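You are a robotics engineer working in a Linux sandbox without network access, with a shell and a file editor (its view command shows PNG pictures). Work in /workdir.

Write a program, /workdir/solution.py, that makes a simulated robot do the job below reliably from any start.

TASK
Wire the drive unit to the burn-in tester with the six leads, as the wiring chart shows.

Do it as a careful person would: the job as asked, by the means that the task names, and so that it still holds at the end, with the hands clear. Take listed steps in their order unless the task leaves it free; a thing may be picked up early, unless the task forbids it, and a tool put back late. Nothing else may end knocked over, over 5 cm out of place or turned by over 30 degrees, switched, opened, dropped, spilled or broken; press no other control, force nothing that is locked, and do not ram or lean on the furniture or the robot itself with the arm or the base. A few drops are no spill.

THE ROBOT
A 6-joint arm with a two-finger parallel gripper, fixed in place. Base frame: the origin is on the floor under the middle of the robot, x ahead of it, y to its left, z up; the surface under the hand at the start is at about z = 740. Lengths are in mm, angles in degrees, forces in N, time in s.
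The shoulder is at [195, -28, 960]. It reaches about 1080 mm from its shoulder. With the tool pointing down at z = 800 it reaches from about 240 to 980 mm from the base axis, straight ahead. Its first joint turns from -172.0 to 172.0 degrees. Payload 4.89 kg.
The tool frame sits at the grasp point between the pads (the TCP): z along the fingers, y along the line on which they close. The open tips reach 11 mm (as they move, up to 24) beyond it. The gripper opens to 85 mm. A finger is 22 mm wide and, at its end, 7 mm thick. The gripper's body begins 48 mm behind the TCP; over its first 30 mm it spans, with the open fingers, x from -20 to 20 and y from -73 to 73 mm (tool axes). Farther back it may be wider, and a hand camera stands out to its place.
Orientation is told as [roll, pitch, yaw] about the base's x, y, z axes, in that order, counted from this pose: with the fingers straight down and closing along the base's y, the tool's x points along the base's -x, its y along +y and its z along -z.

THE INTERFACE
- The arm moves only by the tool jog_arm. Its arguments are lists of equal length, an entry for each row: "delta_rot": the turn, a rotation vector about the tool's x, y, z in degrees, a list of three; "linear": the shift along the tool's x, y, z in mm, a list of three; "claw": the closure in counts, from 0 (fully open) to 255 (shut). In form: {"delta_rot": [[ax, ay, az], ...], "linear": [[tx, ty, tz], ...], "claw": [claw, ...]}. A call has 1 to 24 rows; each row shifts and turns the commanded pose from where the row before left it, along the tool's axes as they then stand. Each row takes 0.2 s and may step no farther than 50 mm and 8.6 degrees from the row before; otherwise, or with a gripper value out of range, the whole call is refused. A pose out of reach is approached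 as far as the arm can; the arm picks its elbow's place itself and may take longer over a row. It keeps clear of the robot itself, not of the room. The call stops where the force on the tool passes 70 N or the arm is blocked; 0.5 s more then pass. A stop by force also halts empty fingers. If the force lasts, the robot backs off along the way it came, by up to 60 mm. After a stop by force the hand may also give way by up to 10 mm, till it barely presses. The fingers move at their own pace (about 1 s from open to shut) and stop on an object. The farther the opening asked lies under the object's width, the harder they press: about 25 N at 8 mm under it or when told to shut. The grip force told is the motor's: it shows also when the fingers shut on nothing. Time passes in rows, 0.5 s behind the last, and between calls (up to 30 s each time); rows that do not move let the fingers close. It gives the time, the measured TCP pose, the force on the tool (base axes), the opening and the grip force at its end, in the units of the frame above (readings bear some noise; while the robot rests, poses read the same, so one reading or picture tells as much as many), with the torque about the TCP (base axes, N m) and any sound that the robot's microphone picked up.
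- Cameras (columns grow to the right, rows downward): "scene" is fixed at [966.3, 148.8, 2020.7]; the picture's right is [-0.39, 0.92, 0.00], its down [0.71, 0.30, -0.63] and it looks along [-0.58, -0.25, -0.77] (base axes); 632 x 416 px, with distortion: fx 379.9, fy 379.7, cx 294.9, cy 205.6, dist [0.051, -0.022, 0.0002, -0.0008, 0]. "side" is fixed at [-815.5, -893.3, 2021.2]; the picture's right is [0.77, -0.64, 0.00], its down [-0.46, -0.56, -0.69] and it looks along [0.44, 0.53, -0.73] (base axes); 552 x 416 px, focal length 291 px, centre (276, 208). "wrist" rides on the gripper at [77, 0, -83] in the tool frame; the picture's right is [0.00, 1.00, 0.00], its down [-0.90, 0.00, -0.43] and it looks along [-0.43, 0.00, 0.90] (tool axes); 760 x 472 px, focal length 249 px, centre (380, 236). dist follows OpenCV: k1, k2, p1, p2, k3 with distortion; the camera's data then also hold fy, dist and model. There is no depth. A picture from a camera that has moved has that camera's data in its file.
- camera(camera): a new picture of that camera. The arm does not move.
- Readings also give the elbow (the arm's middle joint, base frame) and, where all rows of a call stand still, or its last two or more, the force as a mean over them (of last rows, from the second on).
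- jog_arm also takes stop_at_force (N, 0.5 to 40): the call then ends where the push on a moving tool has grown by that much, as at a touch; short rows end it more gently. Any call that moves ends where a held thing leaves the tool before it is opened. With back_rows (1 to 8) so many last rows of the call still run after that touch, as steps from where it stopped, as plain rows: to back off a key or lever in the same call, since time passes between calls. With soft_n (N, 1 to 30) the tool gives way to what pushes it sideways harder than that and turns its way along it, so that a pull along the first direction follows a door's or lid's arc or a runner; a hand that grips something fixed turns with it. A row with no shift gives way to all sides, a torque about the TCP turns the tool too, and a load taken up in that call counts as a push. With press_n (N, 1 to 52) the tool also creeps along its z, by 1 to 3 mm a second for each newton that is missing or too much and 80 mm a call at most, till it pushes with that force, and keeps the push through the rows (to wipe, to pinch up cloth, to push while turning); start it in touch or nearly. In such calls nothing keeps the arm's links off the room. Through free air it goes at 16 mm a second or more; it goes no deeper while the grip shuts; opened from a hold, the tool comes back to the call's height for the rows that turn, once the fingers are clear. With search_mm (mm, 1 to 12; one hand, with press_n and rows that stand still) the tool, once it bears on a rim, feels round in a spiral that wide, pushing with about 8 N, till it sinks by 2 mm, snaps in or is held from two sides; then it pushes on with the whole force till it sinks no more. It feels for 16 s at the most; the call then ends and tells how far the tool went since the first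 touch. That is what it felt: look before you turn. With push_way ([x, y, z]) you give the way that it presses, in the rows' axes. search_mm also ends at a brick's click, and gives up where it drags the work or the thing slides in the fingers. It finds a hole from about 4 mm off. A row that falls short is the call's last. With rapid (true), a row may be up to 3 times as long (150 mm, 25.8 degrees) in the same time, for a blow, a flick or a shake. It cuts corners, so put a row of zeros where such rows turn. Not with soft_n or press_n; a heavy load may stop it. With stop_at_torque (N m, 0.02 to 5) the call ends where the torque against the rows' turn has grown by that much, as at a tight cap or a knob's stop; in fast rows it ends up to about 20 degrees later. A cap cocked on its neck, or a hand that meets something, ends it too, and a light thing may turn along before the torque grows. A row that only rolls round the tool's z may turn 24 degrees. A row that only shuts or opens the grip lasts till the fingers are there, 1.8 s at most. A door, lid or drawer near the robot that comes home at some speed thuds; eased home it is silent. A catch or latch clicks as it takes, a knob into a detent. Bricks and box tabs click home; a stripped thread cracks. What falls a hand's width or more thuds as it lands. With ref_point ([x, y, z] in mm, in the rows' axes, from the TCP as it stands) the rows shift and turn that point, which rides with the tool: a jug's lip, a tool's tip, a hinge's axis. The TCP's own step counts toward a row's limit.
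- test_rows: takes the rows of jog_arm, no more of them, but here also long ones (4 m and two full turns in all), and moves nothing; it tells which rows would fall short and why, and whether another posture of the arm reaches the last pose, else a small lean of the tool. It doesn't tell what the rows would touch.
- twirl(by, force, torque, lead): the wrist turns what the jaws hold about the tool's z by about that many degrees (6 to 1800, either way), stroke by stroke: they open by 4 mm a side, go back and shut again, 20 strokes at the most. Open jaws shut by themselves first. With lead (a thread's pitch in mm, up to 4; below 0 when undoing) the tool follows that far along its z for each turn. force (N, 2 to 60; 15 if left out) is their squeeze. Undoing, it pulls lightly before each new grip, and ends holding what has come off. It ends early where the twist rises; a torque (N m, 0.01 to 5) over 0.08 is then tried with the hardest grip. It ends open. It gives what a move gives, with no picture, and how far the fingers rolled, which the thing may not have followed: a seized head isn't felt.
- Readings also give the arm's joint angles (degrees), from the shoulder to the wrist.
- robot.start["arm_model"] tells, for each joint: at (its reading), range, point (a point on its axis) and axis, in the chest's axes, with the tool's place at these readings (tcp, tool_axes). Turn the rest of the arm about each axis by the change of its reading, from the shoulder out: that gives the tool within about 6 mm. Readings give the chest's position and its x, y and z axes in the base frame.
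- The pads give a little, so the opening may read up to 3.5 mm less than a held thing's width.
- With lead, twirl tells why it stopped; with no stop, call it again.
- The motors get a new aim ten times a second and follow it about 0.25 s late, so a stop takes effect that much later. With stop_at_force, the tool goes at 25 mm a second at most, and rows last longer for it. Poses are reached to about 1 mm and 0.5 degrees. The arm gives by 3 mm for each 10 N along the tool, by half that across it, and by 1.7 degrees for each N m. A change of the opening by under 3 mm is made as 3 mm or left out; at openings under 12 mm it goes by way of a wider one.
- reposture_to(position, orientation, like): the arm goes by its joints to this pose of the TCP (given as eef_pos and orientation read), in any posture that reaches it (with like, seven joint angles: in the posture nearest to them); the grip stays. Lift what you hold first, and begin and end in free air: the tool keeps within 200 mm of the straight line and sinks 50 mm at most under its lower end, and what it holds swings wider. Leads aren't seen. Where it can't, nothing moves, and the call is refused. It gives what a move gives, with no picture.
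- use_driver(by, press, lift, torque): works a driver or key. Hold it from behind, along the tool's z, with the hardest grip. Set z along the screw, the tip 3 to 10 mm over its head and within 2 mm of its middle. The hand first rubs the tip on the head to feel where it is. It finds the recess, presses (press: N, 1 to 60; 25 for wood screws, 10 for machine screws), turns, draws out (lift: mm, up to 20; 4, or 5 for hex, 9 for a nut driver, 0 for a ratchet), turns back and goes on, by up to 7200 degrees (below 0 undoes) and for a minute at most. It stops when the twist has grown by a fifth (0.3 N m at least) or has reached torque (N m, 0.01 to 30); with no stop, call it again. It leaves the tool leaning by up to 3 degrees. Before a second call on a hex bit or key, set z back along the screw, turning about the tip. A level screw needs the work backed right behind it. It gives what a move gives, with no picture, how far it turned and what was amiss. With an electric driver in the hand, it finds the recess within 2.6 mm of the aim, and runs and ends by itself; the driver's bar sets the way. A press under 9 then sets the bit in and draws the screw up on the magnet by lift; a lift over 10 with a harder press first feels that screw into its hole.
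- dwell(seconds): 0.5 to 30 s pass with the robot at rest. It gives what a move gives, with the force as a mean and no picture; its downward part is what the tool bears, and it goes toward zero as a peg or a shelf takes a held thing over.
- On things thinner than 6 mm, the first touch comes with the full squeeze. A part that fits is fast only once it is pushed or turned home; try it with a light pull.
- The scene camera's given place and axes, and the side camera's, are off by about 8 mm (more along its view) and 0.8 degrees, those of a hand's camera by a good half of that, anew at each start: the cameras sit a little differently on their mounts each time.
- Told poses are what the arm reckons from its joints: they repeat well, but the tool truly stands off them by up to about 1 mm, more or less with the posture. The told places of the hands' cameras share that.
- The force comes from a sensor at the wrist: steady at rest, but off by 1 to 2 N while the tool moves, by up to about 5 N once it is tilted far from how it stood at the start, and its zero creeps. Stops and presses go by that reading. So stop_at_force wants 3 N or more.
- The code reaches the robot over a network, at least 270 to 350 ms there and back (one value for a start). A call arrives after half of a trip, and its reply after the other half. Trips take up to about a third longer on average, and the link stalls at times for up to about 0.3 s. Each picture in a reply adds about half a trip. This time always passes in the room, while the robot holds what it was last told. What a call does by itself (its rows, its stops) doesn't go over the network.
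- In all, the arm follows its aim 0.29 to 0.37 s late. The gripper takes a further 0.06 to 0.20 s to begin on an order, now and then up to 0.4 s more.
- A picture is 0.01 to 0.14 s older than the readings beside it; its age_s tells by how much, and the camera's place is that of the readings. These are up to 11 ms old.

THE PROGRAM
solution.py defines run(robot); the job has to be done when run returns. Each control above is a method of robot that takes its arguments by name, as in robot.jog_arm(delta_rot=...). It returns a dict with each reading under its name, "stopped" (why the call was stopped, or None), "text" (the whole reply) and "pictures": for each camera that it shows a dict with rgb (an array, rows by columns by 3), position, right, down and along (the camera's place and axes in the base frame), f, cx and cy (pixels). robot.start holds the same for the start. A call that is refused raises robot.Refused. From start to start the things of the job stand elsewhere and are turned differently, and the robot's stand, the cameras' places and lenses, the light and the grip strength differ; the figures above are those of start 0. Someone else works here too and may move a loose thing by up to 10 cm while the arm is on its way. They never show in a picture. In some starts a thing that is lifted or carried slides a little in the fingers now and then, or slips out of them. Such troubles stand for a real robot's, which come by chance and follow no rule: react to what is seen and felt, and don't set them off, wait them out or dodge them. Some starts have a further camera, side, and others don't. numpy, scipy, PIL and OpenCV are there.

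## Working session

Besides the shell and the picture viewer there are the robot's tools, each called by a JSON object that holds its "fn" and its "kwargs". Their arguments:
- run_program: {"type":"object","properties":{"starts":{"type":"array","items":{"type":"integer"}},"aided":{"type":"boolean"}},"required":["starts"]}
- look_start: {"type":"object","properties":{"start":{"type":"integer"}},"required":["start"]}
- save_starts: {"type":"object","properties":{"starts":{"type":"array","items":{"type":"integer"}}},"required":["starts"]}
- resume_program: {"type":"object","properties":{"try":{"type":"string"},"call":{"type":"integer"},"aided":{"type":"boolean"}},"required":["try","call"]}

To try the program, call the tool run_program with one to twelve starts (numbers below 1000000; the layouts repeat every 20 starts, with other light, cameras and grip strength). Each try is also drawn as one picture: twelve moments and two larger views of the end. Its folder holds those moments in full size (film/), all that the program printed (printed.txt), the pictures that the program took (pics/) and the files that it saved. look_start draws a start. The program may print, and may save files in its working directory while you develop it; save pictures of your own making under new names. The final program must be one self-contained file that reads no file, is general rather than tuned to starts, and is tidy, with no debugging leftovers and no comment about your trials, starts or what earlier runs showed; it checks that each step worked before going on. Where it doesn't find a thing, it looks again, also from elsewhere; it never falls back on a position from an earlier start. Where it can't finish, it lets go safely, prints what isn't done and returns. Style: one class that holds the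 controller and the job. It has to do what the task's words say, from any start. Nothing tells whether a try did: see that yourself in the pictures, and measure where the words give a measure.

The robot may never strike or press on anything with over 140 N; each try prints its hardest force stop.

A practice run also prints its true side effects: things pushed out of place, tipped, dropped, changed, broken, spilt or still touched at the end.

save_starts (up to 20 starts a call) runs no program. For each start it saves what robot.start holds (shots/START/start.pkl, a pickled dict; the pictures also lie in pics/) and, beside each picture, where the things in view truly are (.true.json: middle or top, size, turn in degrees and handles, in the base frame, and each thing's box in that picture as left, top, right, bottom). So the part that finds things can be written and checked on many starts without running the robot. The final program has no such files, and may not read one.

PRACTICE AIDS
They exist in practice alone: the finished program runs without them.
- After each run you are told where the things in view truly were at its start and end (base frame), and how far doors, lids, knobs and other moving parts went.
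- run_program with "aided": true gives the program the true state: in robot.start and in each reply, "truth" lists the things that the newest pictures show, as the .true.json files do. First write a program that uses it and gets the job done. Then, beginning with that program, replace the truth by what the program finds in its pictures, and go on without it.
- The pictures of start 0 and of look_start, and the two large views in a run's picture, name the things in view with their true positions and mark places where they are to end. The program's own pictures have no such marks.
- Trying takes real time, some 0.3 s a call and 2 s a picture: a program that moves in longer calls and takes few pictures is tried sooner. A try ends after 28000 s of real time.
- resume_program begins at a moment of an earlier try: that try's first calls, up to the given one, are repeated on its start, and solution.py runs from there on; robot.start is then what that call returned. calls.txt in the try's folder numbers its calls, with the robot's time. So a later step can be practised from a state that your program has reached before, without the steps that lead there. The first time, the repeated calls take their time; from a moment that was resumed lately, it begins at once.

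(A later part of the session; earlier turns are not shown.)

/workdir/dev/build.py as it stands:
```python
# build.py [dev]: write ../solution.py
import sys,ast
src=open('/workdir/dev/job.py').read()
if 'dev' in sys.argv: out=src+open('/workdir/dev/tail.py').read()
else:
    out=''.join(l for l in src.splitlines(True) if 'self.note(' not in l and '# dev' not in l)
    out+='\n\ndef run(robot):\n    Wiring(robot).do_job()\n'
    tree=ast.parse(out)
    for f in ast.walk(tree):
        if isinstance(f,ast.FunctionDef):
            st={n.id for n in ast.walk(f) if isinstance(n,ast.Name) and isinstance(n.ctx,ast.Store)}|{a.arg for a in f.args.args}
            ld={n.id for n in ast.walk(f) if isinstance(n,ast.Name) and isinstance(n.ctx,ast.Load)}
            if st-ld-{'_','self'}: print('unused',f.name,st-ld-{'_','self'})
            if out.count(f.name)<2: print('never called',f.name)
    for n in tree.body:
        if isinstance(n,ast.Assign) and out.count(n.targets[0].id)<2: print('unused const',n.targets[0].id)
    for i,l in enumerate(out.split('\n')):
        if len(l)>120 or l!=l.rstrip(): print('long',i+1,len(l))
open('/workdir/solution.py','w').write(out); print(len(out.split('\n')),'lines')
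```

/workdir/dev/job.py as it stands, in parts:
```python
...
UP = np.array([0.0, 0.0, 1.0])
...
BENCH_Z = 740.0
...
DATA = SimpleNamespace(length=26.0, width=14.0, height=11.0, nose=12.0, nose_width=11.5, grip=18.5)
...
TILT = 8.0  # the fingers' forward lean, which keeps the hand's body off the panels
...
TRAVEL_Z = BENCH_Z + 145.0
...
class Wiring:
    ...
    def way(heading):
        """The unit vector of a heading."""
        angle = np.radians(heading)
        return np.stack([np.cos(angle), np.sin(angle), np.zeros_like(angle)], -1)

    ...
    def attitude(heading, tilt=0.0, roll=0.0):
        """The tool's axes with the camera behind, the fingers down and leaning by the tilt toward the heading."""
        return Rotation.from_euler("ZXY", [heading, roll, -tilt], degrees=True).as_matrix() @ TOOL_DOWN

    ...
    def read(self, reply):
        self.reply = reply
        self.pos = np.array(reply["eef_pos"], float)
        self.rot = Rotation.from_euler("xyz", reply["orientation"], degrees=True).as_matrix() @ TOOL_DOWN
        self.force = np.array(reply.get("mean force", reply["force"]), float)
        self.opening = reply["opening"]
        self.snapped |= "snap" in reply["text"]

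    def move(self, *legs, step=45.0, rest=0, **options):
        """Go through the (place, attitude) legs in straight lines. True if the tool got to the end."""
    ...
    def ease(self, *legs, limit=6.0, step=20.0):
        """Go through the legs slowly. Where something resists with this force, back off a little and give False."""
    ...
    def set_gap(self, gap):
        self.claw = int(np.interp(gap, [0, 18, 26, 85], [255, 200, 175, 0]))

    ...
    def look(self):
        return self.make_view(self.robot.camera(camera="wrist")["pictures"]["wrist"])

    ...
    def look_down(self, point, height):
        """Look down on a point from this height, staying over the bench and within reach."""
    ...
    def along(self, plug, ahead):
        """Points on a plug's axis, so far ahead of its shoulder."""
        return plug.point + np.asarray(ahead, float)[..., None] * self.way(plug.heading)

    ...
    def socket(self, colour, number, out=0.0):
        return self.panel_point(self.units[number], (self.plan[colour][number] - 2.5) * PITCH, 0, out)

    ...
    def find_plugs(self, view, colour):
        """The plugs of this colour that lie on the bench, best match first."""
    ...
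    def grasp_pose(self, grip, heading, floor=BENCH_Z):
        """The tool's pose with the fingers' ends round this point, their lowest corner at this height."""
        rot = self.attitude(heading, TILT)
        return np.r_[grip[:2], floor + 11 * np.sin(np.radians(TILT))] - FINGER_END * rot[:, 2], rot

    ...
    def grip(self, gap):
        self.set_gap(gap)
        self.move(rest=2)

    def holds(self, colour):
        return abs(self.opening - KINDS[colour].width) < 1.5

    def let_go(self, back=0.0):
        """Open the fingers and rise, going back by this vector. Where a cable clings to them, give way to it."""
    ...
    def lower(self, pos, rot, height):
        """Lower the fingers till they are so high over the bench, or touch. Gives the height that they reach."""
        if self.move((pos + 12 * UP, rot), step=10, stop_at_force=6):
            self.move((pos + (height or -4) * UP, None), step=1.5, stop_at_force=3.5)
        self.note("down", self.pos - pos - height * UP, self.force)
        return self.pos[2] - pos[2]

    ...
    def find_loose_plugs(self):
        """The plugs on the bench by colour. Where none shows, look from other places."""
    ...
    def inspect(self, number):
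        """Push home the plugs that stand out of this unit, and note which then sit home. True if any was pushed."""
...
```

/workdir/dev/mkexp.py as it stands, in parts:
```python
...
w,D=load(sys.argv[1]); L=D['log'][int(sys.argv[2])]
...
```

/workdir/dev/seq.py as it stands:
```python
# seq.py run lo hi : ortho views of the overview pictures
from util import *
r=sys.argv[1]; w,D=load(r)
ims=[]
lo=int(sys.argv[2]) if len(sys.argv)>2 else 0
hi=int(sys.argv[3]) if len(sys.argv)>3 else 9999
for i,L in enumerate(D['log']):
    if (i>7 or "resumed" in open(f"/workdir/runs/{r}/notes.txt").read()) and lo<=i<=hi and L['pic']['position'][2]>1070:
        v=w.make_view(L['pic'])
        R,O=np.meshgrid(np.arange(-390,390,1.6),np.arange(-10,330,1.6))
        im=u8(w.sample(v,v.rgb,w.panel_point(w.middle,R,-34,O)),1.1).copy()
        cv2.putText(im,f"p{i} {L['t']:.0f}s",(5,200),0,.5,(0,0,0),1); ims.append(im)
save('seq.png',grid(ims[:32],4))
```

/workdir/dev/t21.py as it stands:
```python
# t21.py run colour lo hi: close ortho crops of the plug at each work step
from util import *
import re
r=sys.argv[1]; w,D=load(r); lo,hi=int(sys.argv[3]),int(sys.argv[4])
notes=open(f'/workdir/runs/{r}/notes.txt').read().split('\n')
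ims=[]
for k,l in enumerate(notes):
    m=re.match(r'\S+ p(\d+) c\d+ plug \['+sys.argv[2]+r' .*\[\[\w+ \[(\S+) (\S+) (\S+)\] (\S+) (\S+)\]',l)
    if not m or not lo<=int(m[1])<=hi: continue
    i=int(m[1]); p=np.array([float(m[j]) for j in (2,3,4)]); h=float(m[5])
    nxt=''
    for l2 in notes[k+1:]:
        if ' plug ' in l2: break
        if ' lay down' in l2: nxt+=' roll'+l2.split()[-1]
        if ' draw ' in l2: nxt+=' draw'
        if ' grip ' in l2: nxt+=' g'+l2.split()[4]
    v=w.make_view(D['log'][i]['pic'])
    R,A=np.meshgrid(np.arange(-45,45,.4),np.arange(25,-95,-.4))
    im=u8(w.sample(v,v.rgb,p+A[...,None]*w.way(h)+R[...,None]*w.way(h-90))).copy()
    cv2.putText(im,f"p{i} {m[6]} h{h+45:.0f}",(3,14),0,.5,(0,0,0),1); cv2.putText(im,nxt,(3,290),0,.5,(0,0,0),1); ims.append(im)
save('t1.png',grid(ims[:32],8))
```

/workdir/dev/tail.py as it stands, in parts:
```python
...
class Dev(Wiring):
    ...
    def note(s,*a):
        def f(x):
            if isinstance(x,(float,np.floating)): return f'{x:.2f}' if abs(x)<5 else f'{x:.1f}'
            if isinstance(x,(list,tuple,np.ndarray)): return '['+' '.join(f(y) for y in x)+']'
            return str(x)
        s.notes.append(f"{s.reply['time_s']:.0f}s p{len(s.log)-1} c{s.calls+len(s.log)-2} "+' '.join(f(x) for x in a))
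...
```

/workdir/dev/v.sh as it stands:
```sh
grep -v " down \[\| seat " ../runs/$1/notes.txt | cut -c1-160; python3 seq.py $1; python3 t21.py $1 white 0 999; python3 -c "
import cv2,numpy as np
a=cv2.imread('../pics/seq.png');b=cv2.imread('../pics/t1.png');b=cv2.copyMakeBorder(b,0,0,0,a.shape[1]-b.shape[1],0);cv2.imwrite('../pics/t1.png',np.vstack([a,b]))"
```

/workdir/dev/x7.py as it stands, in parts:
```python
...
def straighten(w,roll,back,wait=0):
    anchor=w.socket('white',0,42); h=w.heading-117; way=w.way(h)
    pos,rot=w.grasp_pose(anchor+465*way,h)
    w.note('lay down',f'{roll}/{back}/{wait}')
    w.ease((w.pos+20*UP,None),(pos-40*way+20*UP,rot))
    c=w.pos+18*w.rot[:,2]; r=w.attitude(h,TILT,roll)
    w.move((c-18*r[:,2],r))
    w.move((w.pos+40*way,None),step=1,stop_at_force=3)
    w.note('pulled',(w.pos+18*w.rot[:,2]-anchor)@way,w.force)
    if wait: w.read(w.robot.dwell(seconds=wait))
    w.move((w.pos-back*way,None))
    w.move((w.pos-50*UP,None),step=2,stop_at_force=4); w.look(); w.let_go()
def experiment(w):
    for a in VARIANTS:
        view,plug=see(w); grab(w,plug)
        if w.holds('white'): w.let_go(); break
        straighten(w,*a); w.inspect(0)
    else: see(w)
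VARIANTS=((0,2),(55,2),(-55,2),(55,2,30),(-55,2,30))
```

View /workdir/pics/t1.png

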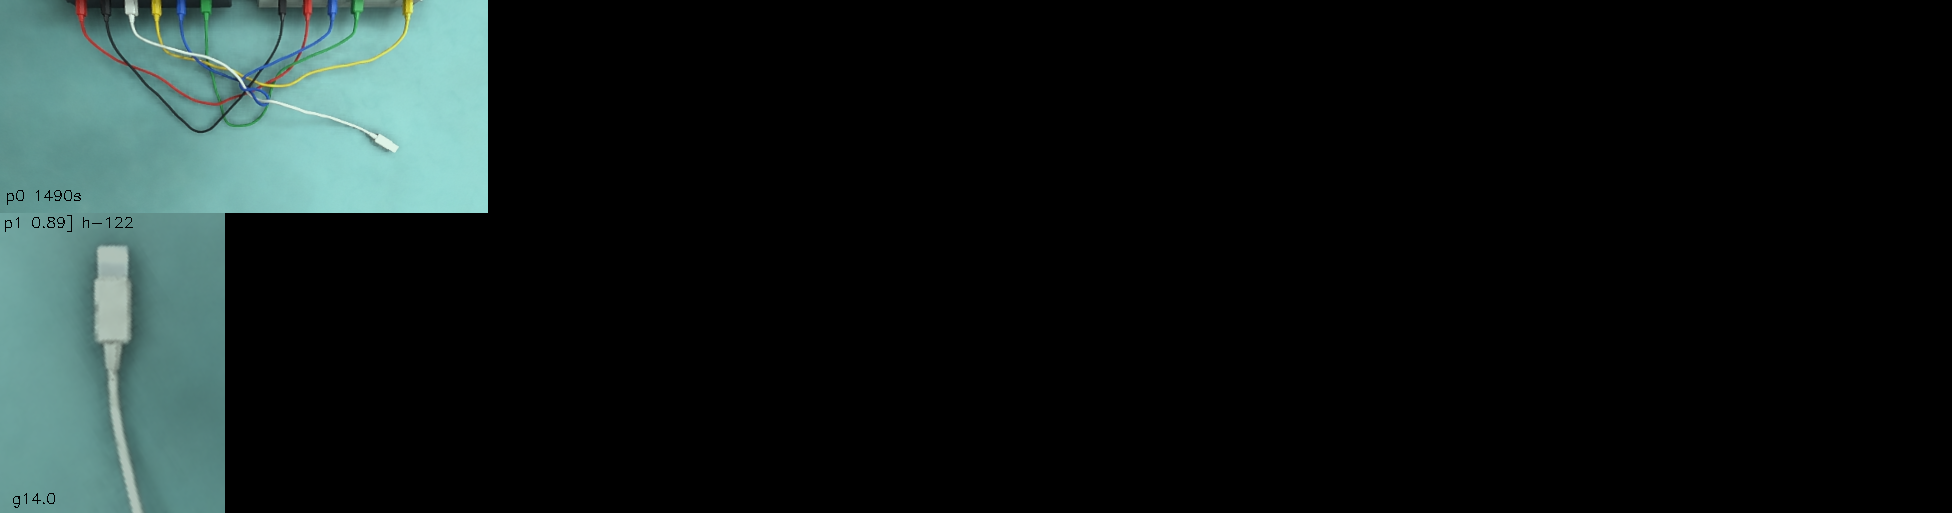

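```bash
cd /workdir/dev; grep -v " down \[\| seat " ../runs/030_start909/notes.txt | cut -c1-170 | head -90; head -3 ../runs/030_start909/calls.txt; sed -n 670,690p ../runs/030_start909/calls.txt | cut -c1-150; cat ../runs/031_start909/calls.txt | tail -15 | cut -c1-150
```

```text
1145s p-1 c-1 resumed
1149s p1 c3 plug [white [312.0 -608.0 745.5] -157.0 0.74] 1 [[white [313.6 -606.1 745.5] -155.0 0.82]]
1149s p1 c3 blocked 0.00 0.00 True
1155s p2 c5 pre 0.68 6.0 -1.63 0.00
1162s p3 c9 grip 17.3 [-0.41 1.10 1.77] 0.00
1162s p3 c9 straighten white -161.5
1186s p3 c15 snag stopped in row 20: the force on the tool changed by as much as was asked; the commanded pose now lies on the row's line, as far along as the tool got [6
1214s p4 c26 home white 0 1.93 10.2 False 14.0
1235s p8 c39 plug [white [183.8 -583.5 745.5] -157.0 0.76] 1 [[white [188.3 -580.5 745.5] -157.0 0.86]]
1235s p8 c39 blocked 0.00 0.00 True
1240s p9 c41 pre 0.73 5.5 -2.02 0.00
1247s p10 c45 grip 11.1 [-0.33 0.30 1.66] 0.00
1247s p10 c45 straighten white -157.8
1273s p10 c51 snag stopped in row 22: the force on the tool changed by as much as was asked; the commanded pose now lies on the row's line, as far along as the tool got [
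1300s p11 c62 home white 0 2.05 6.4 False 14.0
1321s p15 c75 plug [white [193.0 -616.1 745.5] -143.0 0.69] 1 [[white [198.2 -612.3 745.5] -142.0 0.82]]
1321s p15 c75 blocked 0.00 0.00 True
1326s p16 c77 pre 0.69 7.0 -0.63 0.00
1333s p17 c81 grip 11.1 [0.27 0.21 1.47] 0.00
1333s p17 c81 straighten white -155.5
1359s p17 c87 snag stopped in row 21: the force on the tool changed by as much as was asked; the commanded pose now lies on the row's line, as far along as the tool got [
1386s p18 c98 home white 0 1.55 4.26 False 14.0
1408s p22 c111 plug [white [204.7 -635.0 745.5] -134.0 0.69] 1 [[white [208.9 -630.1 745.5] -133.0 0.78]]
1408s p22 c111 blocked 0.00 0.00 True
1412s p23 c113 pre 0.68 6.5 0.18 -1.00
1419s p24 c117 grip 11.1 [-0.05 0.25 1.51] 0.00
1419s p24 c117 straighten white -155.3
1445s p24 c123 snag stopped in row 22: the force on the tool changed by as much as was asked; the commanded pose now lies on the row's line, as far along as the tool got 
1473s p25 c134 home white 0 1.80 10.7 False 14.0
1494s p29 c147 plug [white [204.2 -635.9 745.5] -133.0 0.70] 1 [[white [208.4 -631.8 745.5] -132.0 0.77]]
1494s p29 c147 blocked 0.00 0.00 True
1498s p30 c149 pre 0.70 6.0 -0.25 0.00
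1505s p31 c153 grip 11.1 [-0.13 0.32 1.74] 0.00
1505s p31 c153 straighten white -163.3
1532s p31 c159 snag stopped in row 22: the force on the tool changed by as much as was asked; the commanded pose now lies on the row's line, as far along as the tool got 
1560s p32 c170 home white 0 2.30 11.1 False 14.0
1581s p36 c183 plug [white [185.7 -584.1 745.5] -137.0 0.70] 1 [[white [189.7 -580.5 745.5] -137.0 0.77]]
1581s p36 c183 blocked 0.00 0.00 True
1586s p37 c185 pre 0.72 6.0 -0.77 0.00
1593s p38 c189 grip 10.8 [0.07 0.67 1.50] 0.00
1593s p38 c189 straighten white -164.3
1619s p38 c195 snag stopped in row 22: the force on the tool changed by as much as was asked; the commanded pose now lies on the row's line, as far along as the tool got 
1647s p39 c206 home white 0 1.80 6.1 False 14.0
1669s p43 c219 plug [white [184.1 -575.6 745.5] -138.0 0.71] 1 [[white [188.3 -572.6 745.5] -137.0 0.77]]
1669s p43 c219 blocked 0.00 0.00 True
1674s p44 c221 pre 0.70 6.0 -0.27 0.00
1680s p45 c225 grip 11.1 [0.13 0.29 1.95] 0.00
1680s p45 c225 straighten white -161.2
1707s p45 c231 snag stopped in row 22: the force on the tool changed by as much as was asked; the commanded pose now lies on the row's line, as far along as the tool got 
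1734s p46 c242 home white 0 2.05 6.0 False 14.0
1756s p50 c255 plug [white [193.6 -593.4 745.5] -133.0 0.71] 1 [[white [197.7 -590.4 745.5] -131.0 0.77]]
1756s p50 c255 blocked 0.00 0.00 True
1761s p51 c257 pre 0.71 6.0 -0.29 -1.00
1768s p52 c261 grip 10.8 [-0.37 0.75 1.66] 0.00
1768s p52 c261 straighten white -162.4
1794s p52 c267 snag stopped in row 21: the force on the tool changed by as much as was asked; the commanded pose now lies on the row's line, as far along as the tool got 
1821s p53 c278 home white 0 2.50 6.2 False 14.0
1843s p57 c291 plug [white [189.7 -586.7 745.5] -134.0 0.72] 1 [[white [193.8 -583.1 745.5] -133.0 0.78]]
1843s p57 c291 blocked 0.00 0.00 True
1848s p58 c293 pre 0.67 6.5 0.32 0.00
1855s p59 c297 grip 11.1 [-0.39 0.90 2.11] 0.00
1855s p59 c297 straighten white -160.6
1880s p59 c303 snag stopped in row 21: the force on the tool changed by as much as was asked; the commanded pose now lies on the row's line, as far along as the tool got 
1908s p60 c314 home white 0 2.55 8.2 False 14.0
1929s p64 c327 plug [white [201.9 -602.9 745.5] -124.0 0.73] 1 [[white [206.9 -599.8 745.5] -121.0 0.76]]
1929s p64 c327 blocked 0.00 0.00 True
1934s p65 c329 pre 0.70 6.5 0.07 -1.00
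1941s p66 c333 grip 10.8 [-0.72 0.87 1.81] 0.00
1941s p66 c333 straighten white -164.5
1992s p67 c349 home white 0 3.00 11.3 False 14.0
2014s p71 c362 plug [white [182.8 -563.6 745.5] -140.0 0.72] 1 [[white [187.3 -561.1 745.5] -138.0 0.77]]
2014s p71 c362 blocked 0.00 0.00 True
2019s p72 c364 pre 0.71 6.0 -1.06 -1.00
2026s p73 c368 grip 11.1 [-0.57 0.41 1.58] 0.00
2026s p73 c368 straighten white -163.3
2078s p74 c384 home white 0 2.50 7.0 False 14.0
2098s p78 c397 plug [white [186.2 -572.0 745.5] -136.0 0.71] 1 [[white [189.5 -568.8 745.5] -136.0 0.77]]
2098s p78 c397 blocked 0.00 0.00 True
2103s p79 c399 pre 0.67 6.0 0.24 0.00
2110s p80 c403 grip 11.1 [-0.79 1.00 1.50] 0.00
2110s p80 c403 straighten white -155.2
2163s p81 c419 home white 0 4.30 8.2 False 14.0
2185s p85 c432 plug [white [216.0 -614.8 745.5] -117.0 0.69] 1 [[white [219.8 -610.9 745.5] -116.0 0.79]]
2185s p85 c432 blocked 0.00 0.00 True
2190s p86 c434 pre 0.70 6.5 0.42 0.00
2197s p87 c438 grip 11.1 [-0.86 0.47 1.77] 0.00
2197s p87 c438 straighten white -163.7
2248s p88 c454 home white 0 4.30 7.1 False 14.0
2270s p92 c467 plug [white [180.9 -568.0 745.5] -143.0 0.72] 1 [[white [186.1 -565.4 745.5] -141.0 0.78]]
2270s p92 c467 blocked 0.00 0.00 True
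1 4.9 s jog_arm
2 5.2 s camera
3 8.8 s jog_arm
670 1473.0 s jog_arm
671 1474.5 s jog_arm
672 1475.8 s jog_arm
673 1477.3 s jog_arm
674 1479.5 s jog_arm
675 1482.9 s jog_arm
676 1484.5 s jog_arm
677 1484.8 s camera
678 1487.4 s jog_arm
679 1487.8 s camera
680 1490.2 s jog_arm
681 1490.5 s camera
682 1493.5 s jog_arm
683 1493.8 s camera
684 1498.3 s jog_arm
685 1498.6 s camera
686 1500.4 s jog_arm
687 1503.4 s jog_arm
688 1505.2 s jog_arm
689 1505.5 s camera
690 1507.6 s jog_arm
675 1483.8 s jog_arm
676 1485.4 s jog_arm
677 1485.7 s camera
678 1488.3 s jog_arm
679 1490.5 s jog_arm
680 1490.8 s camera
681 1493.9 s jog_arm
682 1494.2 s camera
683 1499.5 s jog_arm
684 1501.0 s jog_arm
685 1504.2 s jog_arm
686 1505.9 s jog_arm
687 1507.7 s jog_arm
688 1509.9 s jog_arm
689 1514.4 s jog_arm
```

```bash
cd /workdir/dev; python3 - <<'E'
s=open('x7.py').read()
s=s.replace("""        if w.holds('white'): w.let_go(); break
""","")
s=s.replace("VARIANTS=((0,2),(55,2),(-55,2),(55,2,30),(-55,2,30))","VARIANTS=((0,40),(0,40),(0,2),(0,40),(0,2))")
open('x7.py','w').write(s)
E
python3 mkexp.py 030_start909 28 x7.py; cat mkexp.py; cat util.py | head -60
```

```text
1187 lines
call 146 t 1490.2
# mkexp.py run picindex expfile : solution.py that restores the state of that run and calls experiment(w)
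from util import *
w,D=load(sys.argv[1]); L=D['log'][int(sys.argv[2])]
import subprocess; subprocess.run(['python3','build.py','dev'])
s=open('/workdir/solution.py').read()
s=s[:s.rindex('def run(robot)')]+open(sys.argv[3]).read()+f'''
def run(robot):
    st=dict(robot.start); st['arm_model']={ST['arm_model']!r}; robot.start=st
    w=Dev(robot)
    w.eye=np.array({w.eye.tolist()}); w.units=list(np.array({np.array(w.units).tolist()})); w.heading=w.middle[2]
    w.edge=float(w.middle[:2]@w.way(w.heading)[:2]-352); w.plan={D['plan']!r}; w.seated={L['seated']!r}
    w.note('resumed')
    try:
        experiment(w); print(len(w.seated),'seated')
    except Exception: traceback.print_exc()
    finally:
        open('notes.txt','w').write('\\n'.join(w.notes)+'\\n')
        pickle.dump(dict(log=w.log,eye=w.eye,units=w.units,plan=w.plan),open('log.pkl','wb'))
'''
open('/workdir/solution.py','w').write(s); print('call',L['call'],'t',L['t'])
import sys,pickle,glob,json,importlib.util,numpy as np,cv2,time
from types import SimpleNamespace as NS
np.set_printoptions(precision=2,suppress=True,linewidth=200)
spec=importlib.util.spec_from_file_location('job','/workdir/dev/job.py');J=importlib.util.module_from_spec(spec);spec.loader.exec_module(J)
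ST=pickle.load(open('/workdir/shots/0/start.pkl','rb'))
def load(run):
    D=pickle.load(open(f'/workdir/runs/{run}/log.pkl','rb'))
    w=J.Wiring(NS(start=ST)); w.eye=D['eye']; w.units=D['units']
    if w.units: w.heading=(w.units[0][2]+w.units[1][2])/2
    return w,D
def truth(s):
    T={}
    for f in glob.glob(f'/workdir/shots/{s%20}/pics/*.true.json'):
        for t in json.load(open(f))['things']: T[(t['name'],tuple(t['centre']))]=t
    return [(k[0].split()[0],np.array(t['centre']),t['yaw']+90) for k,t in T.items() if 'plug' in k[0]]
def u8(x,g=1): return np.clip(x*255*g,0,255).astype('u1')
def save(fn,im): cv2.imwrite('/workdir/pics/'+fn,(u8(im) if im.dtype!=np.uint8 else im)[...,::-1] if im.ndim==3 else u8(im))
def grid(ims,cols):
    ims=list(ims)
    while len(ims)%cols: ims.append(np.zeros_like(ims[0]))
    return np.vstack([np.hstack(ims[i:i+cols]) for i in range(0,len(ims),cols)])
RUNS=[f'007_start{s}' for s in (0,1,2,4,6,7,8,10,11,15,17)]
```

{"fn": "resume_program", "kwargs": {"try": "030_start909", "call": 678}}

```text
start 909: the program ran to its end; ended at 1750 s after 116 calls; force stops 0; side effects: none; picture: runs/032_start909/film.png
truly, at the start (base frame, mm): red test lead middle [315.0, -382.0, 742.0]; red test plug middle [421.0, -473.0, 746.0], turned -140.0 degrees; red test plug middle [387.0, -502.0, 746.0], turned -140.0 degrees; black test lead middle [580.0, -266.0, 742.0]; black test plug middle [692.0, -349.0, 746.0], turned -135.0 degrees; black test plug middle [661.0, -380.0, 746.0], turned -135.0 degrees; white test lead middle [157.0, -528.0, 744.0]; white test plug middle [226.0, -656.0, 745.0], turned -157.0 degrees; white test plug middle [174.0, -659.0, 745.0], turned -156.0 degrees; yellow test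 lead middle [445.0, -339.0, 744.0]; yellow test plug middle [561.0, -413.0, 746.0], turned -133.0 degrees; yellow test plug middle [530.0, -452.0, 746.0], turned -139.0 degrees; blue test lead middle [178.0, -513.0, 744.0]; blue test plug middle [311.0, -569.0, 746.0], turned -117.0 degrees; blue test plug middle [284.0, -594.0, 746.0], turned -119.0 degrees; green test lead middle [474.0, -384.0, 744.0]
truly, at the end (base frame, mm): red test lead middle [484.0, -467.0, 759.0]; red test plug middle [678.0, -417.0, 780.0], turned -135.0 degrees; red test plug middle [447.0, -647.0, 780.0], turned -135.0 degrees; black test lead middle [477.0, -449.0, 760.0]; black test plug middle [473.0, -622.0, 780.0], turned -135.0 degrees; white test lead middle [410.0, -501.0, 772.0]; white test plug middle [626.0, -467.0, 780.0], turned -132.0 degrees; white test plug middle [193.0, -573.0, 747.0], turned 96.0 degrees; yellow test lead middle [413.0, -558.0, 765.0]; yellow test plug middle [601.0, -493.0, 780.0], turned -134.0 degrees; yellow test plug middle [346.0, -749.0, 780.0], turned -135.0 degrees; blue test lead middle [437.0, -521.0, 769.0]; blue test plug middle [576.0, -518.0, 780.0], turned -135.0 degrees; blue test plug middle [422.0, -672.0, 780.0], turned -136.0 degrees; green test lead middle [416.0, -524.0, 757.0]; green test plug middle [550.0, -543.0, 780.0], turned -135.0 degrees
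11 seated
```

```bash
cd /workdir/dev; sh v.sh 032_start909
```

```text
1488s p-1 c-1 resumed
1495s p1 c3 plug [white [191.5 -594.7 745.5] -166.0 0.65] 1 [[white [193.7 -593.0 745.5] -167.0 0.90]]
1508s p1 c7 grip 14.0
1508s p1 c7 lay down 0/40/0
1521s p1 c12 pulled 452.7 [1.80 1.60 0.40]
1548s p3 c24 home white 0 1.75 11.0 False 14.0
1566s p6 c35 plug [white [185.6 -573.9 745.5] -170.0 0.73] 1 [[white [188.4 -571.5 745.5] -171.0 0.89]]
1578s p6 c39 grip 14.0
1578s p6 c39 lay down 0/40/0
1587s p6 c43 pulled 440.4 [1.60 1.30 0.50]
1611s p10 c55 plug [white [193.6 -571.2 745.5] -172.0 0.73] 1 [[white [196.0 -569.0 745.5] -173.0 0.89]]
1623s p10 c59 grip 14.0
1623s p10 c59 lay down 0/2/0
1633s p10 c63 pulled 447.0 [1.80 1.20 1.10]
1657s p14 c75 plug [white [179.4 -576.1 745.5] -173.0 0.69] 1 [[white [182.1 -573.6 745.5] -175.0 0.90]]
1669s p14 c79 grip 14.0
1669s p14 c79 lay down 0/40/0
1679s p14 c83 pulled 447.0 [1.60 1.20 0.90]
1703s p18 c95 plug [white [191.0 -572.4 745.5] -169.0 0.57] 1 [[white [193.1 -571.1 745.5] -169.0 0.89]]
1715s p18 c99 grip 14.0
1715s p18 c99 lay down 0/2/0
1725s p18 c103 pulled 447.5 [1.50 1.20 0.70]
1749s p22 c115 plug [white [181.3 -576.8 745.5] -173.0 0.74] 1 [[white [184.2 -574.2 745.5] -175.0 0.88]]
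```

View /workdir/pics/t1.png

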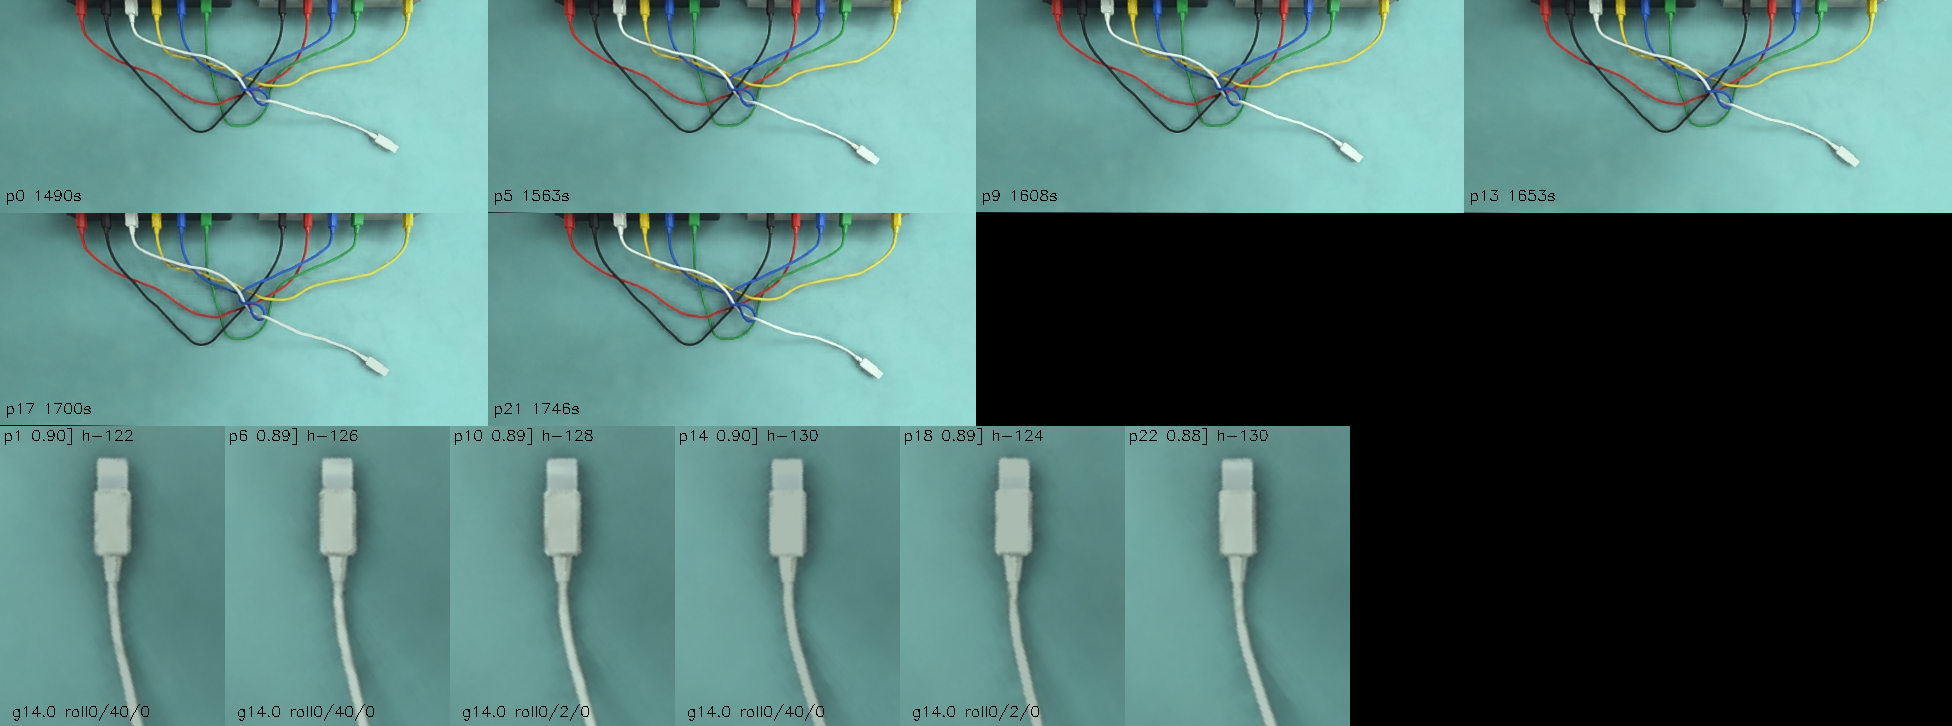

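```bash
cd /workdir/dev; python3 - <<'E'
s=open('x7.py').read()
s=s.replace("VARIANTS=((0,40),(0,40),(0,2),(0,40),(0,2))","VARIANTS=((55,12),(0,12),(-55,12),(-55,12),(0,12),(55,12),(55,12))")
s=s.replace("straighten(w,*a); w.inspect(0)","straighten(w,*a)")
open('x7.py','w').write(s)
E
python3 mkexp.py 030_start909 28 x7.py
```

```text
1187 lines
call 146 t 1490.2
```

{"fn": "resume_program", "kwargs": {"try": "030_start909", "call": 678}}

```text
start 909: the program ran to its end; ended at 1810 s after 135 calls; force stops 0; side effects: none; picture: runs/033_start909/film.png
truly, at the start (base frame, mm): red test lead middle [315.0, -382.0, 742.0]; red test plug middle [421.0, -473.0, 746.0], turned -140.0 degrees; red test plug middle [387.0, -502.0, 746.0], turned -140.0 degrees; black test lead middle [580.0, -266.0, 742.0]; black test plug middle [692.0, -349.0, 746.0], turned -135.0 degrees; black test plug middle [661.0, -380.0, 746.0], turned -135.0 degrees; white test lead middle [157.0, -528.0, 744.0]; white test plug middle [226.0, -656.0, 745.0], turned -157.0 degrees; white test plug middle [174.0, -659.0, 745.0], turned -156.0 degrees; yellow test lead middle [445.0, -339.0, 744.0]; yellow test plug middle [561.0, -413.0, 746.0], turned -133.0 degrees; yellow test plug middle [530.0, -452.0, 746.0], turned -139.0 degrees; blue test lead middle [178.0, -513.0, 744.0]; blue test plug middle [311.0, -569.0, 746.0], turned -117.0 degrees; blue test plug middle [284.0, -594.0, 746.0], turned -119.0 degrees; green test lead middle [474.0, -384.0, 744.0]
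truly, at the end (base frame, mm): red test lead middle [485.0, -467.0, 759.0]; red test plug middle [678.0, -417.0, 780.0], turned -135.0 degrees; red test plug middle [447.0, -647.0, 780.0], turned -135.0 degrees; black test lead middle [477.0, -449.0, 759.0]; black test plug middle [473.0, -622.0, 780.0], turned -135.0 degrees; white test lead middle [405.0, -504.0, 772.0]; white test plug middle [623.0, -466.0, 780.0], turned -127.0 degrees; white test plug middle [189.0, -584.0, 747.0], turned 99.0 degrees; yellow test lead middle [414.0, -558.0, 764.0]; yellow test plug middle [601.0, -493.0, 780.0], turned -134.0 degrees; yellow test plug middle [346.0, -749.0, 780.0], turned -135.0 degrees; blue test lead middle [434.0, -522.0, 770.0]; blue test plug middle [576.0, -518.0, 780.0], turned -135.0 degrees; blue test plug middle [422.0, -672.0, 780.0], turned -135.0 degrees; green test lead middle [416.0, -524.0, 757.0]; green test plug middle [550.0, -543.0, 780.0], turned -135.0 degrees
11 seated
```

```bash
cd /workdir/dev; sh v.sh 033_start909
```

```text
1488s p-1 c-1 resumed
1494s p1 c3 plug [white [191.5 -594.7 745.5] -166.0 0.65] 1 [[white [193.7 -593.0 745.5] -167.0 0.90]]
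1506s p1 c7 grip 14.0
1506s p1 c7 lay down 55/12/0
1515s p1 c11 pulled 431.7 [0.30 0.50 1.10]
1535s p4 c21 plug [white [182.4 -583.0 745.5] -168.0 0.65] 1 [[white [185.2 -581.1 745.5] -169.0 0.89]]
1547s p4 c25 grip 14.0
1547s p4 c25 lay down 0/12/0
1560s p4 c30 pulled 453.1 [2.50 2.00 1.00]
1580s p7 c40 plug [white [171.8 -577.6 745.5] -171.0 0.70] 1 [[white [175.9 -575.2 745.5] -173.0 0.89]]
1592s p7 c44 grip 14.0
1592s p7 c44 lay down -55/12/0
1607s p7 c49 pulled 457.8 [3.20 2.10 -0.20]
1627s p10 c59 plug [white [170.2 -559.2 745.5] -182.0 0.75] 1 [[white [173.4 -557.1 745.5] -183.0 0.86]]
1639s p10 c63 grip 14.0
1639s p10 c63 lay down -55/12/0
1654s p10 c68 pulled 458.4 [2.30 2.30 -0.50]
1675s p13 c78 plug [white [169.3 -565.2 745.5] -177.0 0.76] 1 [[white [172.7 -562.7 745.5] -179.0 0.89]]
1687s p13 c82 grip 14.0
1687s p13 c82 lay down 0/12/0
1701s p13 c87 pulled 457.4 [3.10 1.50 0.50]
1721s p16 c97 plug [white [171.9 -580.7 745.5] -172.0 0.62] 1 [[white [175.1 -577.9 745.5] -174.0 0.90]]
1734s p16 c101 grip 14.0
1734s p16 c101 lay down 55/12/0
1742s p16 c105 pulled 434.1 [-1.40 -0.70 0.70]
1762s p19 c115 plug [white [176.9 -586.3 745.5] -166.0 0.75] 1 [[white [181.0 -583.5 745.5] -167.0 0.89]]
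1774s p19 c119 grip 14.0
1774s p19 c119 lay down 55/12/0
1789s p19 c124 pulled 456.8 [1.40 0.80 1.30]
1809s p22 c134 plug [white [176.6 -588.1 745.5] -170.0 0.74] 1 [[white [180.2 -585.5 745.5] -172.0 0.90]]
```

View /workdir/pics/t1.png

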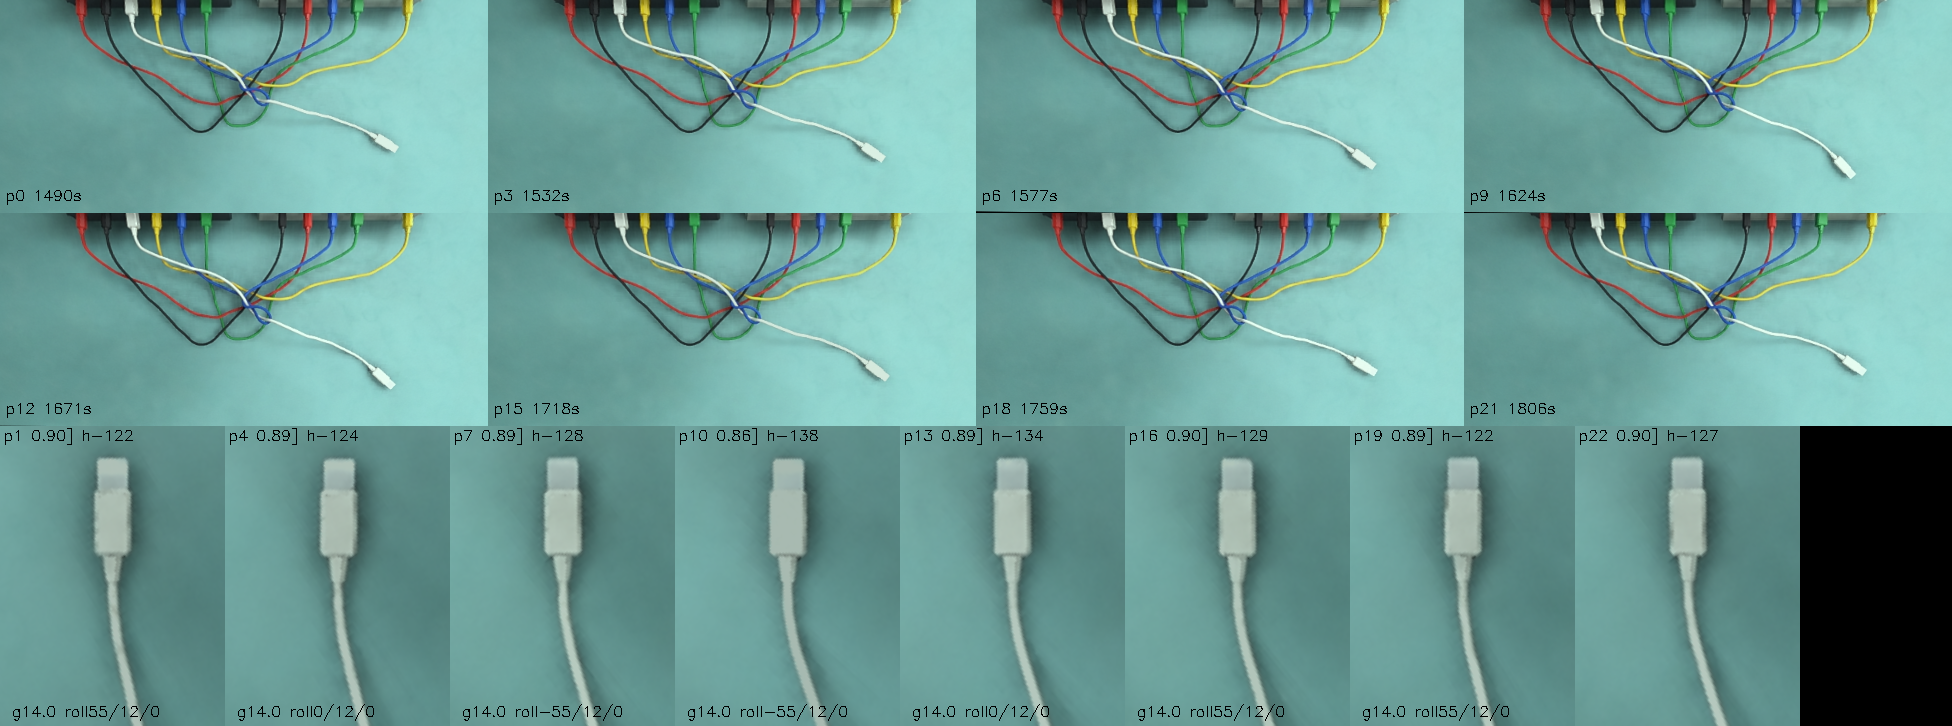

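```bash
cd /workdir/dev; python3 - <<'E'
s=open('x7.py').read()
s=s.replace("VARIANTS=((55,12),(0,12),(-55,12),(-55,12),(0,12),(55,12),(55,12))","VARIANTS=((58,12,30),(58,12,30),(-58,12,30),(-58,12,30))")
s=s.replace("if wait: w.read(w.robot.dwell(seconds=wait))","for _ in range(3): w.read(w.robot.dwell(seconds=wait))")
s=s.replace("    w.move((w.pos+40*way,None),step=1,stop_at_force=3)\n","    w.move((w.pos+20*way,None))\n")
open('x7.py','w').write(s)
E
python3 mkexp.py 030_start909 28 x7.py
```

```text
1187 lines
call 146 t 1490.2
```

{"fn": "resume_program", "kwargs": {"try": "030_start909", "call": 678}}

```text
start 909: the program ran to its end; ended at 2021 s after 88 calls; force stops 0; side effects: none; picture: runs/034_start909/film.png
truly, at the start (base frame, mm): red test lead middle [315.0, -382.0, 742.0]; red test plug middle [421.0, -473.0, 746.0], turned -140.0 degrees; red test plug middle [387.0, -502.0, 746.0], turned -140.0 degrees; black test lead middle [580.0, -266.0, 742.0]; black test plug middle [692.0, -349.0, 746.0], turned -135.0 degrees; black test plug middle [661.0, -380.0, 746.0], turned -135.0 degrees; white test lead middle [157.0, -528.0, 744.0]; white test plug middle [226.0, -656.0, 745.0], turned -157.0 degrees; white test plug middle [174.0, -659.0, 745.0], turned -156.0 degrees; yellow test lead middle [445.0, -339.0, 744.0]; yellow test plug middle [561.0, -413.0, 746.0], turned -133.0 degrees; yellow test plug middle [530.0, -452.0, 746.0], turned -139.0 degrees; blue test lead middle [178.0, -513.0, 744.0]; blue test plug middle [311.0, -569.0, 746.0], turned -117.0 degrees; blue test plug middle [284.0, -594.0, 746.0], turned -119.0 degrees; green test lead middle [474.0, -384.0, 744.0]
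truly, at the end (base frame, mm): red test lead middle [484.0, -467.0, 759.0]; red test plug middle [678.0, -417.0, 780.0], turned -135.0 degrees; red test plug middle [447.0, -647.0, 780.0], turned -135.0 degrees; black test lead middle [476.0, -449.0, 759.0]; black test plug middle [652.0, -442.0, 780.0], turned -135.0 degrees; black test plug middle [473.0, -622.0, 780.0], turned -135.0 degrees; white test lead middle [407.0, -500.0, 771.0]; white test plug middle [625.0, -467.0, 780.0], turned -131.0 degrees; white test plug middle [183.0, -556.0, 747.0], turned 88.0 degrees; yellow test lead middle [413.0, -558.0, 764.0]; yellow test plug middle [601.0, -493.0, 780.0], turned -134.0 degrees; yellow test plug middle [346.0, -749.0, 780.0], turned -135.0 degrees; blue test lead middle [436.0, -521.0, 769.0]; blue test plug middle [576.0, -518.0, 780.0], turned -135.0 degrees; blue test plug middle [422.0, -672.0, 780.0], turned -136.0 degrees; green test lead middle [416.0, -524.0, 757.0]
11 seated
```

```bash
cd /workdir/dev; grep -v " down \[\| seat " ../runs/034_start909/notes.txt | cut -c1-160; python3 seq.py 030_start909 0 40; python3 t21.py 030_start909 white 0 60; python3 -c "
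import cv2,numpy as np
a=cv2.imread('../pics/seq.png');b=cv2.imread('../pics/t1.png')[:300];b=b[:,:a.shape[1]];b=cv2.copyMakeBorder(b,0,0,0,a.shape[1]-b.shape[1],0);cv2.imwrite('../pics/t1.png',np.vstack([a,b]))"
```

```text
1488s p-1 c-1 resumed
1494s p1 c3 plug [white [191.5 -594.7 745.5] -166.0 0.65] 1 [[white [193.7 -593.4 745.5] -167.0 0.90]]
1506s p1 c7 grip 14.0
1506s p1 c7 lay down 58/12/30
1513s p1 c11 pulled 443.2 [-1.00 -0.70 0.10]
1626s p4 c24 plug [white [182.3 -587.3 745.5] -169.0 0.68] 1 [[white [184.8 -584.8 745.5] -171.0 0.91]]
1638s p4 c28 grip 14.0
1638s p4 c28 lay down 58/12/30
1645s p4 c32 pulled 444.0 [-0.50 -0.30 0.90]
1758s p7 c45 plug [white [181.8 -588.5 745.5] -169.0 0.73] 1 [[white [185.1 -585.8 745.5] -171.0 0.89]]
1770s p7 c49 grip 14.0
1770s p7 c49 lay down -58/12/30
1777s p7 c53 pulled 443.7 [0.20 1.20 -1.00]
1889s p10 c66 plug [white [171.2 -556.6 745.5] -181.0 0.76] 1 [[white [175.4 -554.0 745.5] -184.0 0.82]]
1901s p10 c70 grip 14.0
1901s p10 c70 lay down -58/12/30
1908s p10 c74 pulled 444.1 [0.60 1.20 -1.30]
2021s p13 c87 plug [white [170.6 -558.3 745.5] -180.0 0.75] 1 [[white [174.1 -555.9 745.5] -182.0 0.88]]
```

View /workdir/pics/t1.png

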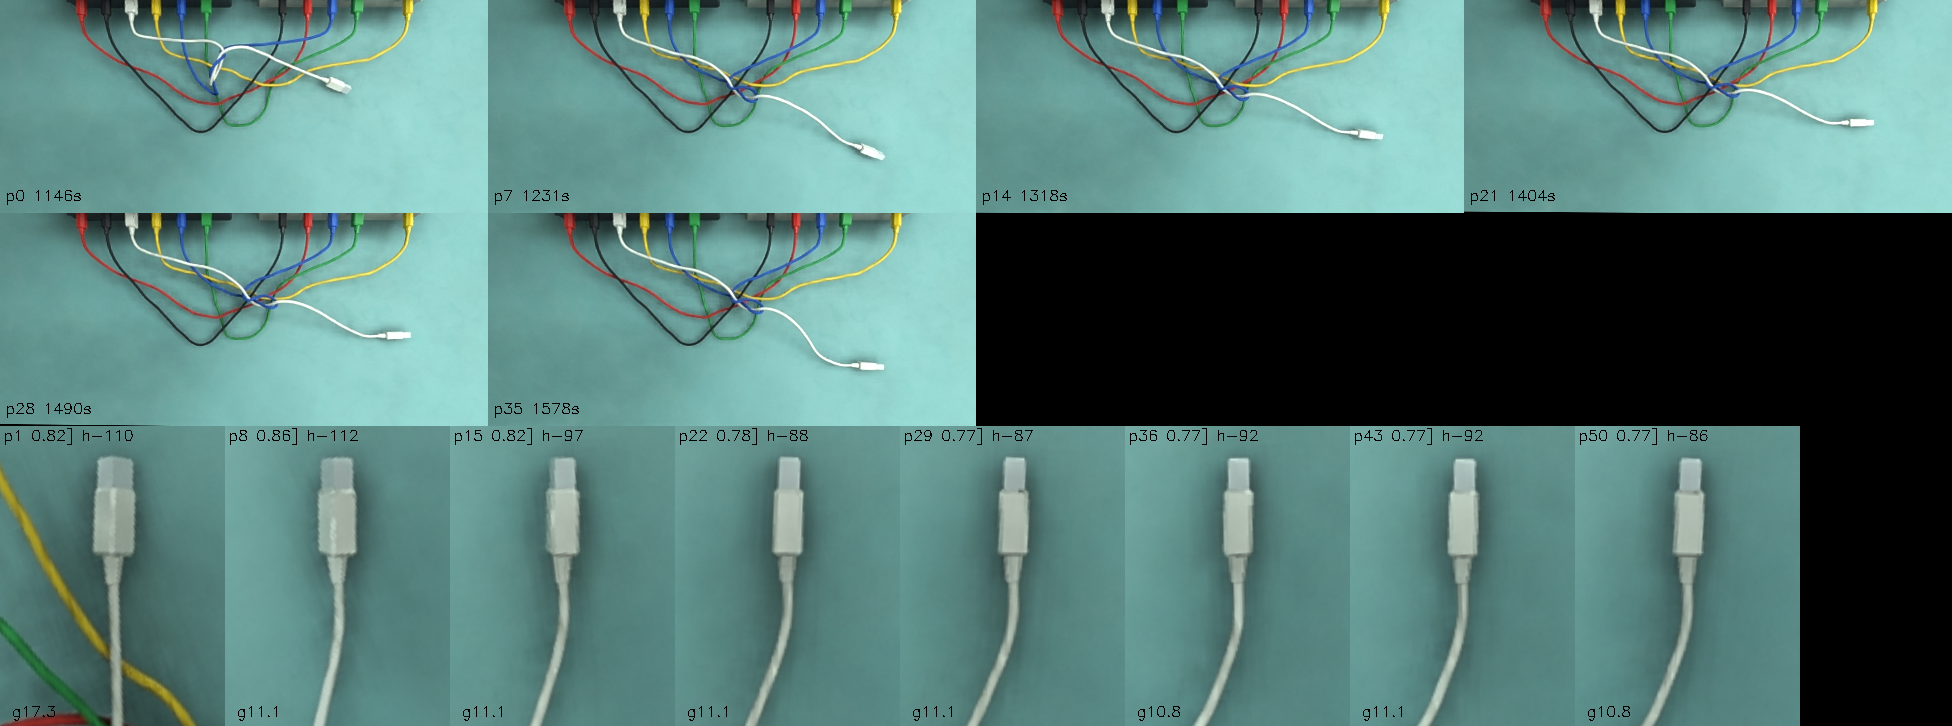

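```bash
cd /workdir/dev; cat > x8.py <<'E'
def see(w):
    w.loose=w.find_loose_plugs(); plug=w.loose['white'][0]
    view=w.look_down(plug.point,225)
    near=w.find_plugs(view,'white'); w.note("plug", plug, 1, near)
    return view,(near or [plug])[0]
def grab(w,plug):
    kind=DATA; w.set_gap(22)
    pos,rot=w.grasp_pose(w.along(plug,-kind.grip),plug.heading)
    w.move((np.r_[pos[:2],TRAVEL_Z],rot),(pos+25*UP,rot)); w.lower(pos,rot,0); w.grip(0); w.note('grip',w.opening)
def pose(w,point,h,roll):
    r=w.attitude(h,TILT,roll); return point-18*r[:,2],r
def straighten(w,roll,bend):
    anchor=w.socket('white',0,42); h=w.heading-117; way=w.way(h)
    p=anchor+400*way; p[2]=BENCH_Z
    w.note('lay down',f'{roll}/{bend}')
    w.ease((w.pos+20*UP-20*way,None),pose(w,p+110*UP,h,0),pose(w,p+110*UP,h,roll))
    if bend:
        w.ease(pose(w,p-50*way+110*UP,h+bend,roll)); w.read(w.robot.dwell(seconds=15)); w.ease(pose(w,p+110*UP,h,roll))
    w.move((w.pos+65*way,None),step=1,stop_at_force=4)
    w.note('pulled',(w.pos+18*w.rot[:,2]-anchor)@way,w.force)
    w.read(w.robot.dwell(seconds=15))
    w.move((w.pos-12*way,None))
    c=w.pos+18*w.rot[:,2]
    w.ease(pose(w,c,h,48),pose(w,np.r_[c[:2],BENCH_Z+22],h,48)); w.look(); w.let_go()
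def experiment(w):
    for a in VARIANTS:
        view,plug=see(w); grab(w,plug)
        straighten(w,*a); w.inspect(0)
    else: see(w)
VARIANTS=((90,0),(90,0),(90,70),(90,70),(90,70),(90,70))
E
python3 mkexp.py 030_start909 28 x8.py
```

```text
1187 lines
call 146 t 1490.2
```

{"fn": "resume_program", "kwargs": {"try": "030_start909", "call": 678}}

```text
start 909: the program ran to its end; ended at 2103 s after 185 calls; force stops 0; side effects: none; picture: runs/035_start909/film.png
truly, at the start (base frame, mm): red test lead middle [315.0, -382.0, 742.0]; red test plug middle [421.0, -473.0, 746.0], turned -140.0 degrees; red test plug middle [387.0, -502.0, 746.0], turned -140.0 degrees; black test lead middle [580.0, -266.0, 742.0]; black test plug middle [692.0, -349.0, 746.0], turned -135.0 degrees; black test plug middle [661.0, -380.0, 746.0], turned -135.0 degrees; white test lead middle [157.0, -528.0, 744.0]; white test plug middle [226.0, -656.0, 745.0], turned -157.0 degrees; white test plug middle [174.0, -659.0, 745.0], turned -156.0 degrees; yellow test lead middle [445.0, -339.0, 744.0]; yellow test plug middle [561.0, -413.0, 746.0], turned -133.0 degrees; yellow test plug middle [530.0, -452.0, 746.0], turned -139.0 degrees; blue test lead middle [178.0, -513.0, 744.0]; blue test plug middle [311.0, -569.0, 746.0], turned -117.0 degrees; blue test plug middle [284.0, -594.0, 746.0], turned -119.0 degrees; green test lead middle [474.0, -384.0, 744.0]
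truly, at the end (base frame, mm): red test lead middle [485.0, -467.0, 759.0]; red test plug middle [447.0, -647.0, 780.0], turned -135.0 degrees; black test lead middle [477.0, -448.0, 760.0]; black test plug middle [473.0, -622.0, 780.0], turned -135.0 degrees; white test lead middle [409.0, -499.0, 773.0]; white test plug middle [196.0, -585.0, 745.0], turned 105.0 degrees; yellow test lead middle [413.0, -558.0, 765.0]; yellow test plug middle [601.0, -493.0, 780.0], turned -134.0 degrees; yellow test plug middle [346.0, -749.0, 780.0], turned -135.0 degrees; blue test lead middle [433.0, -521.0, 771.0]; blue test plug middle [576.0, -518.0, 780.0], turned -135.0 degrees; blue test plug middle [422.0, -672.0, 780.0], turned -136.0 degrees; green test lead middle [416.0, -523.0, 757.0]; green test plug middle [550.0, -543.0, 780.0], turned -135.0 degrees; green test plug middle [396.0, -697.0, 780.0], turned -138.0 degrees
11 seated
```

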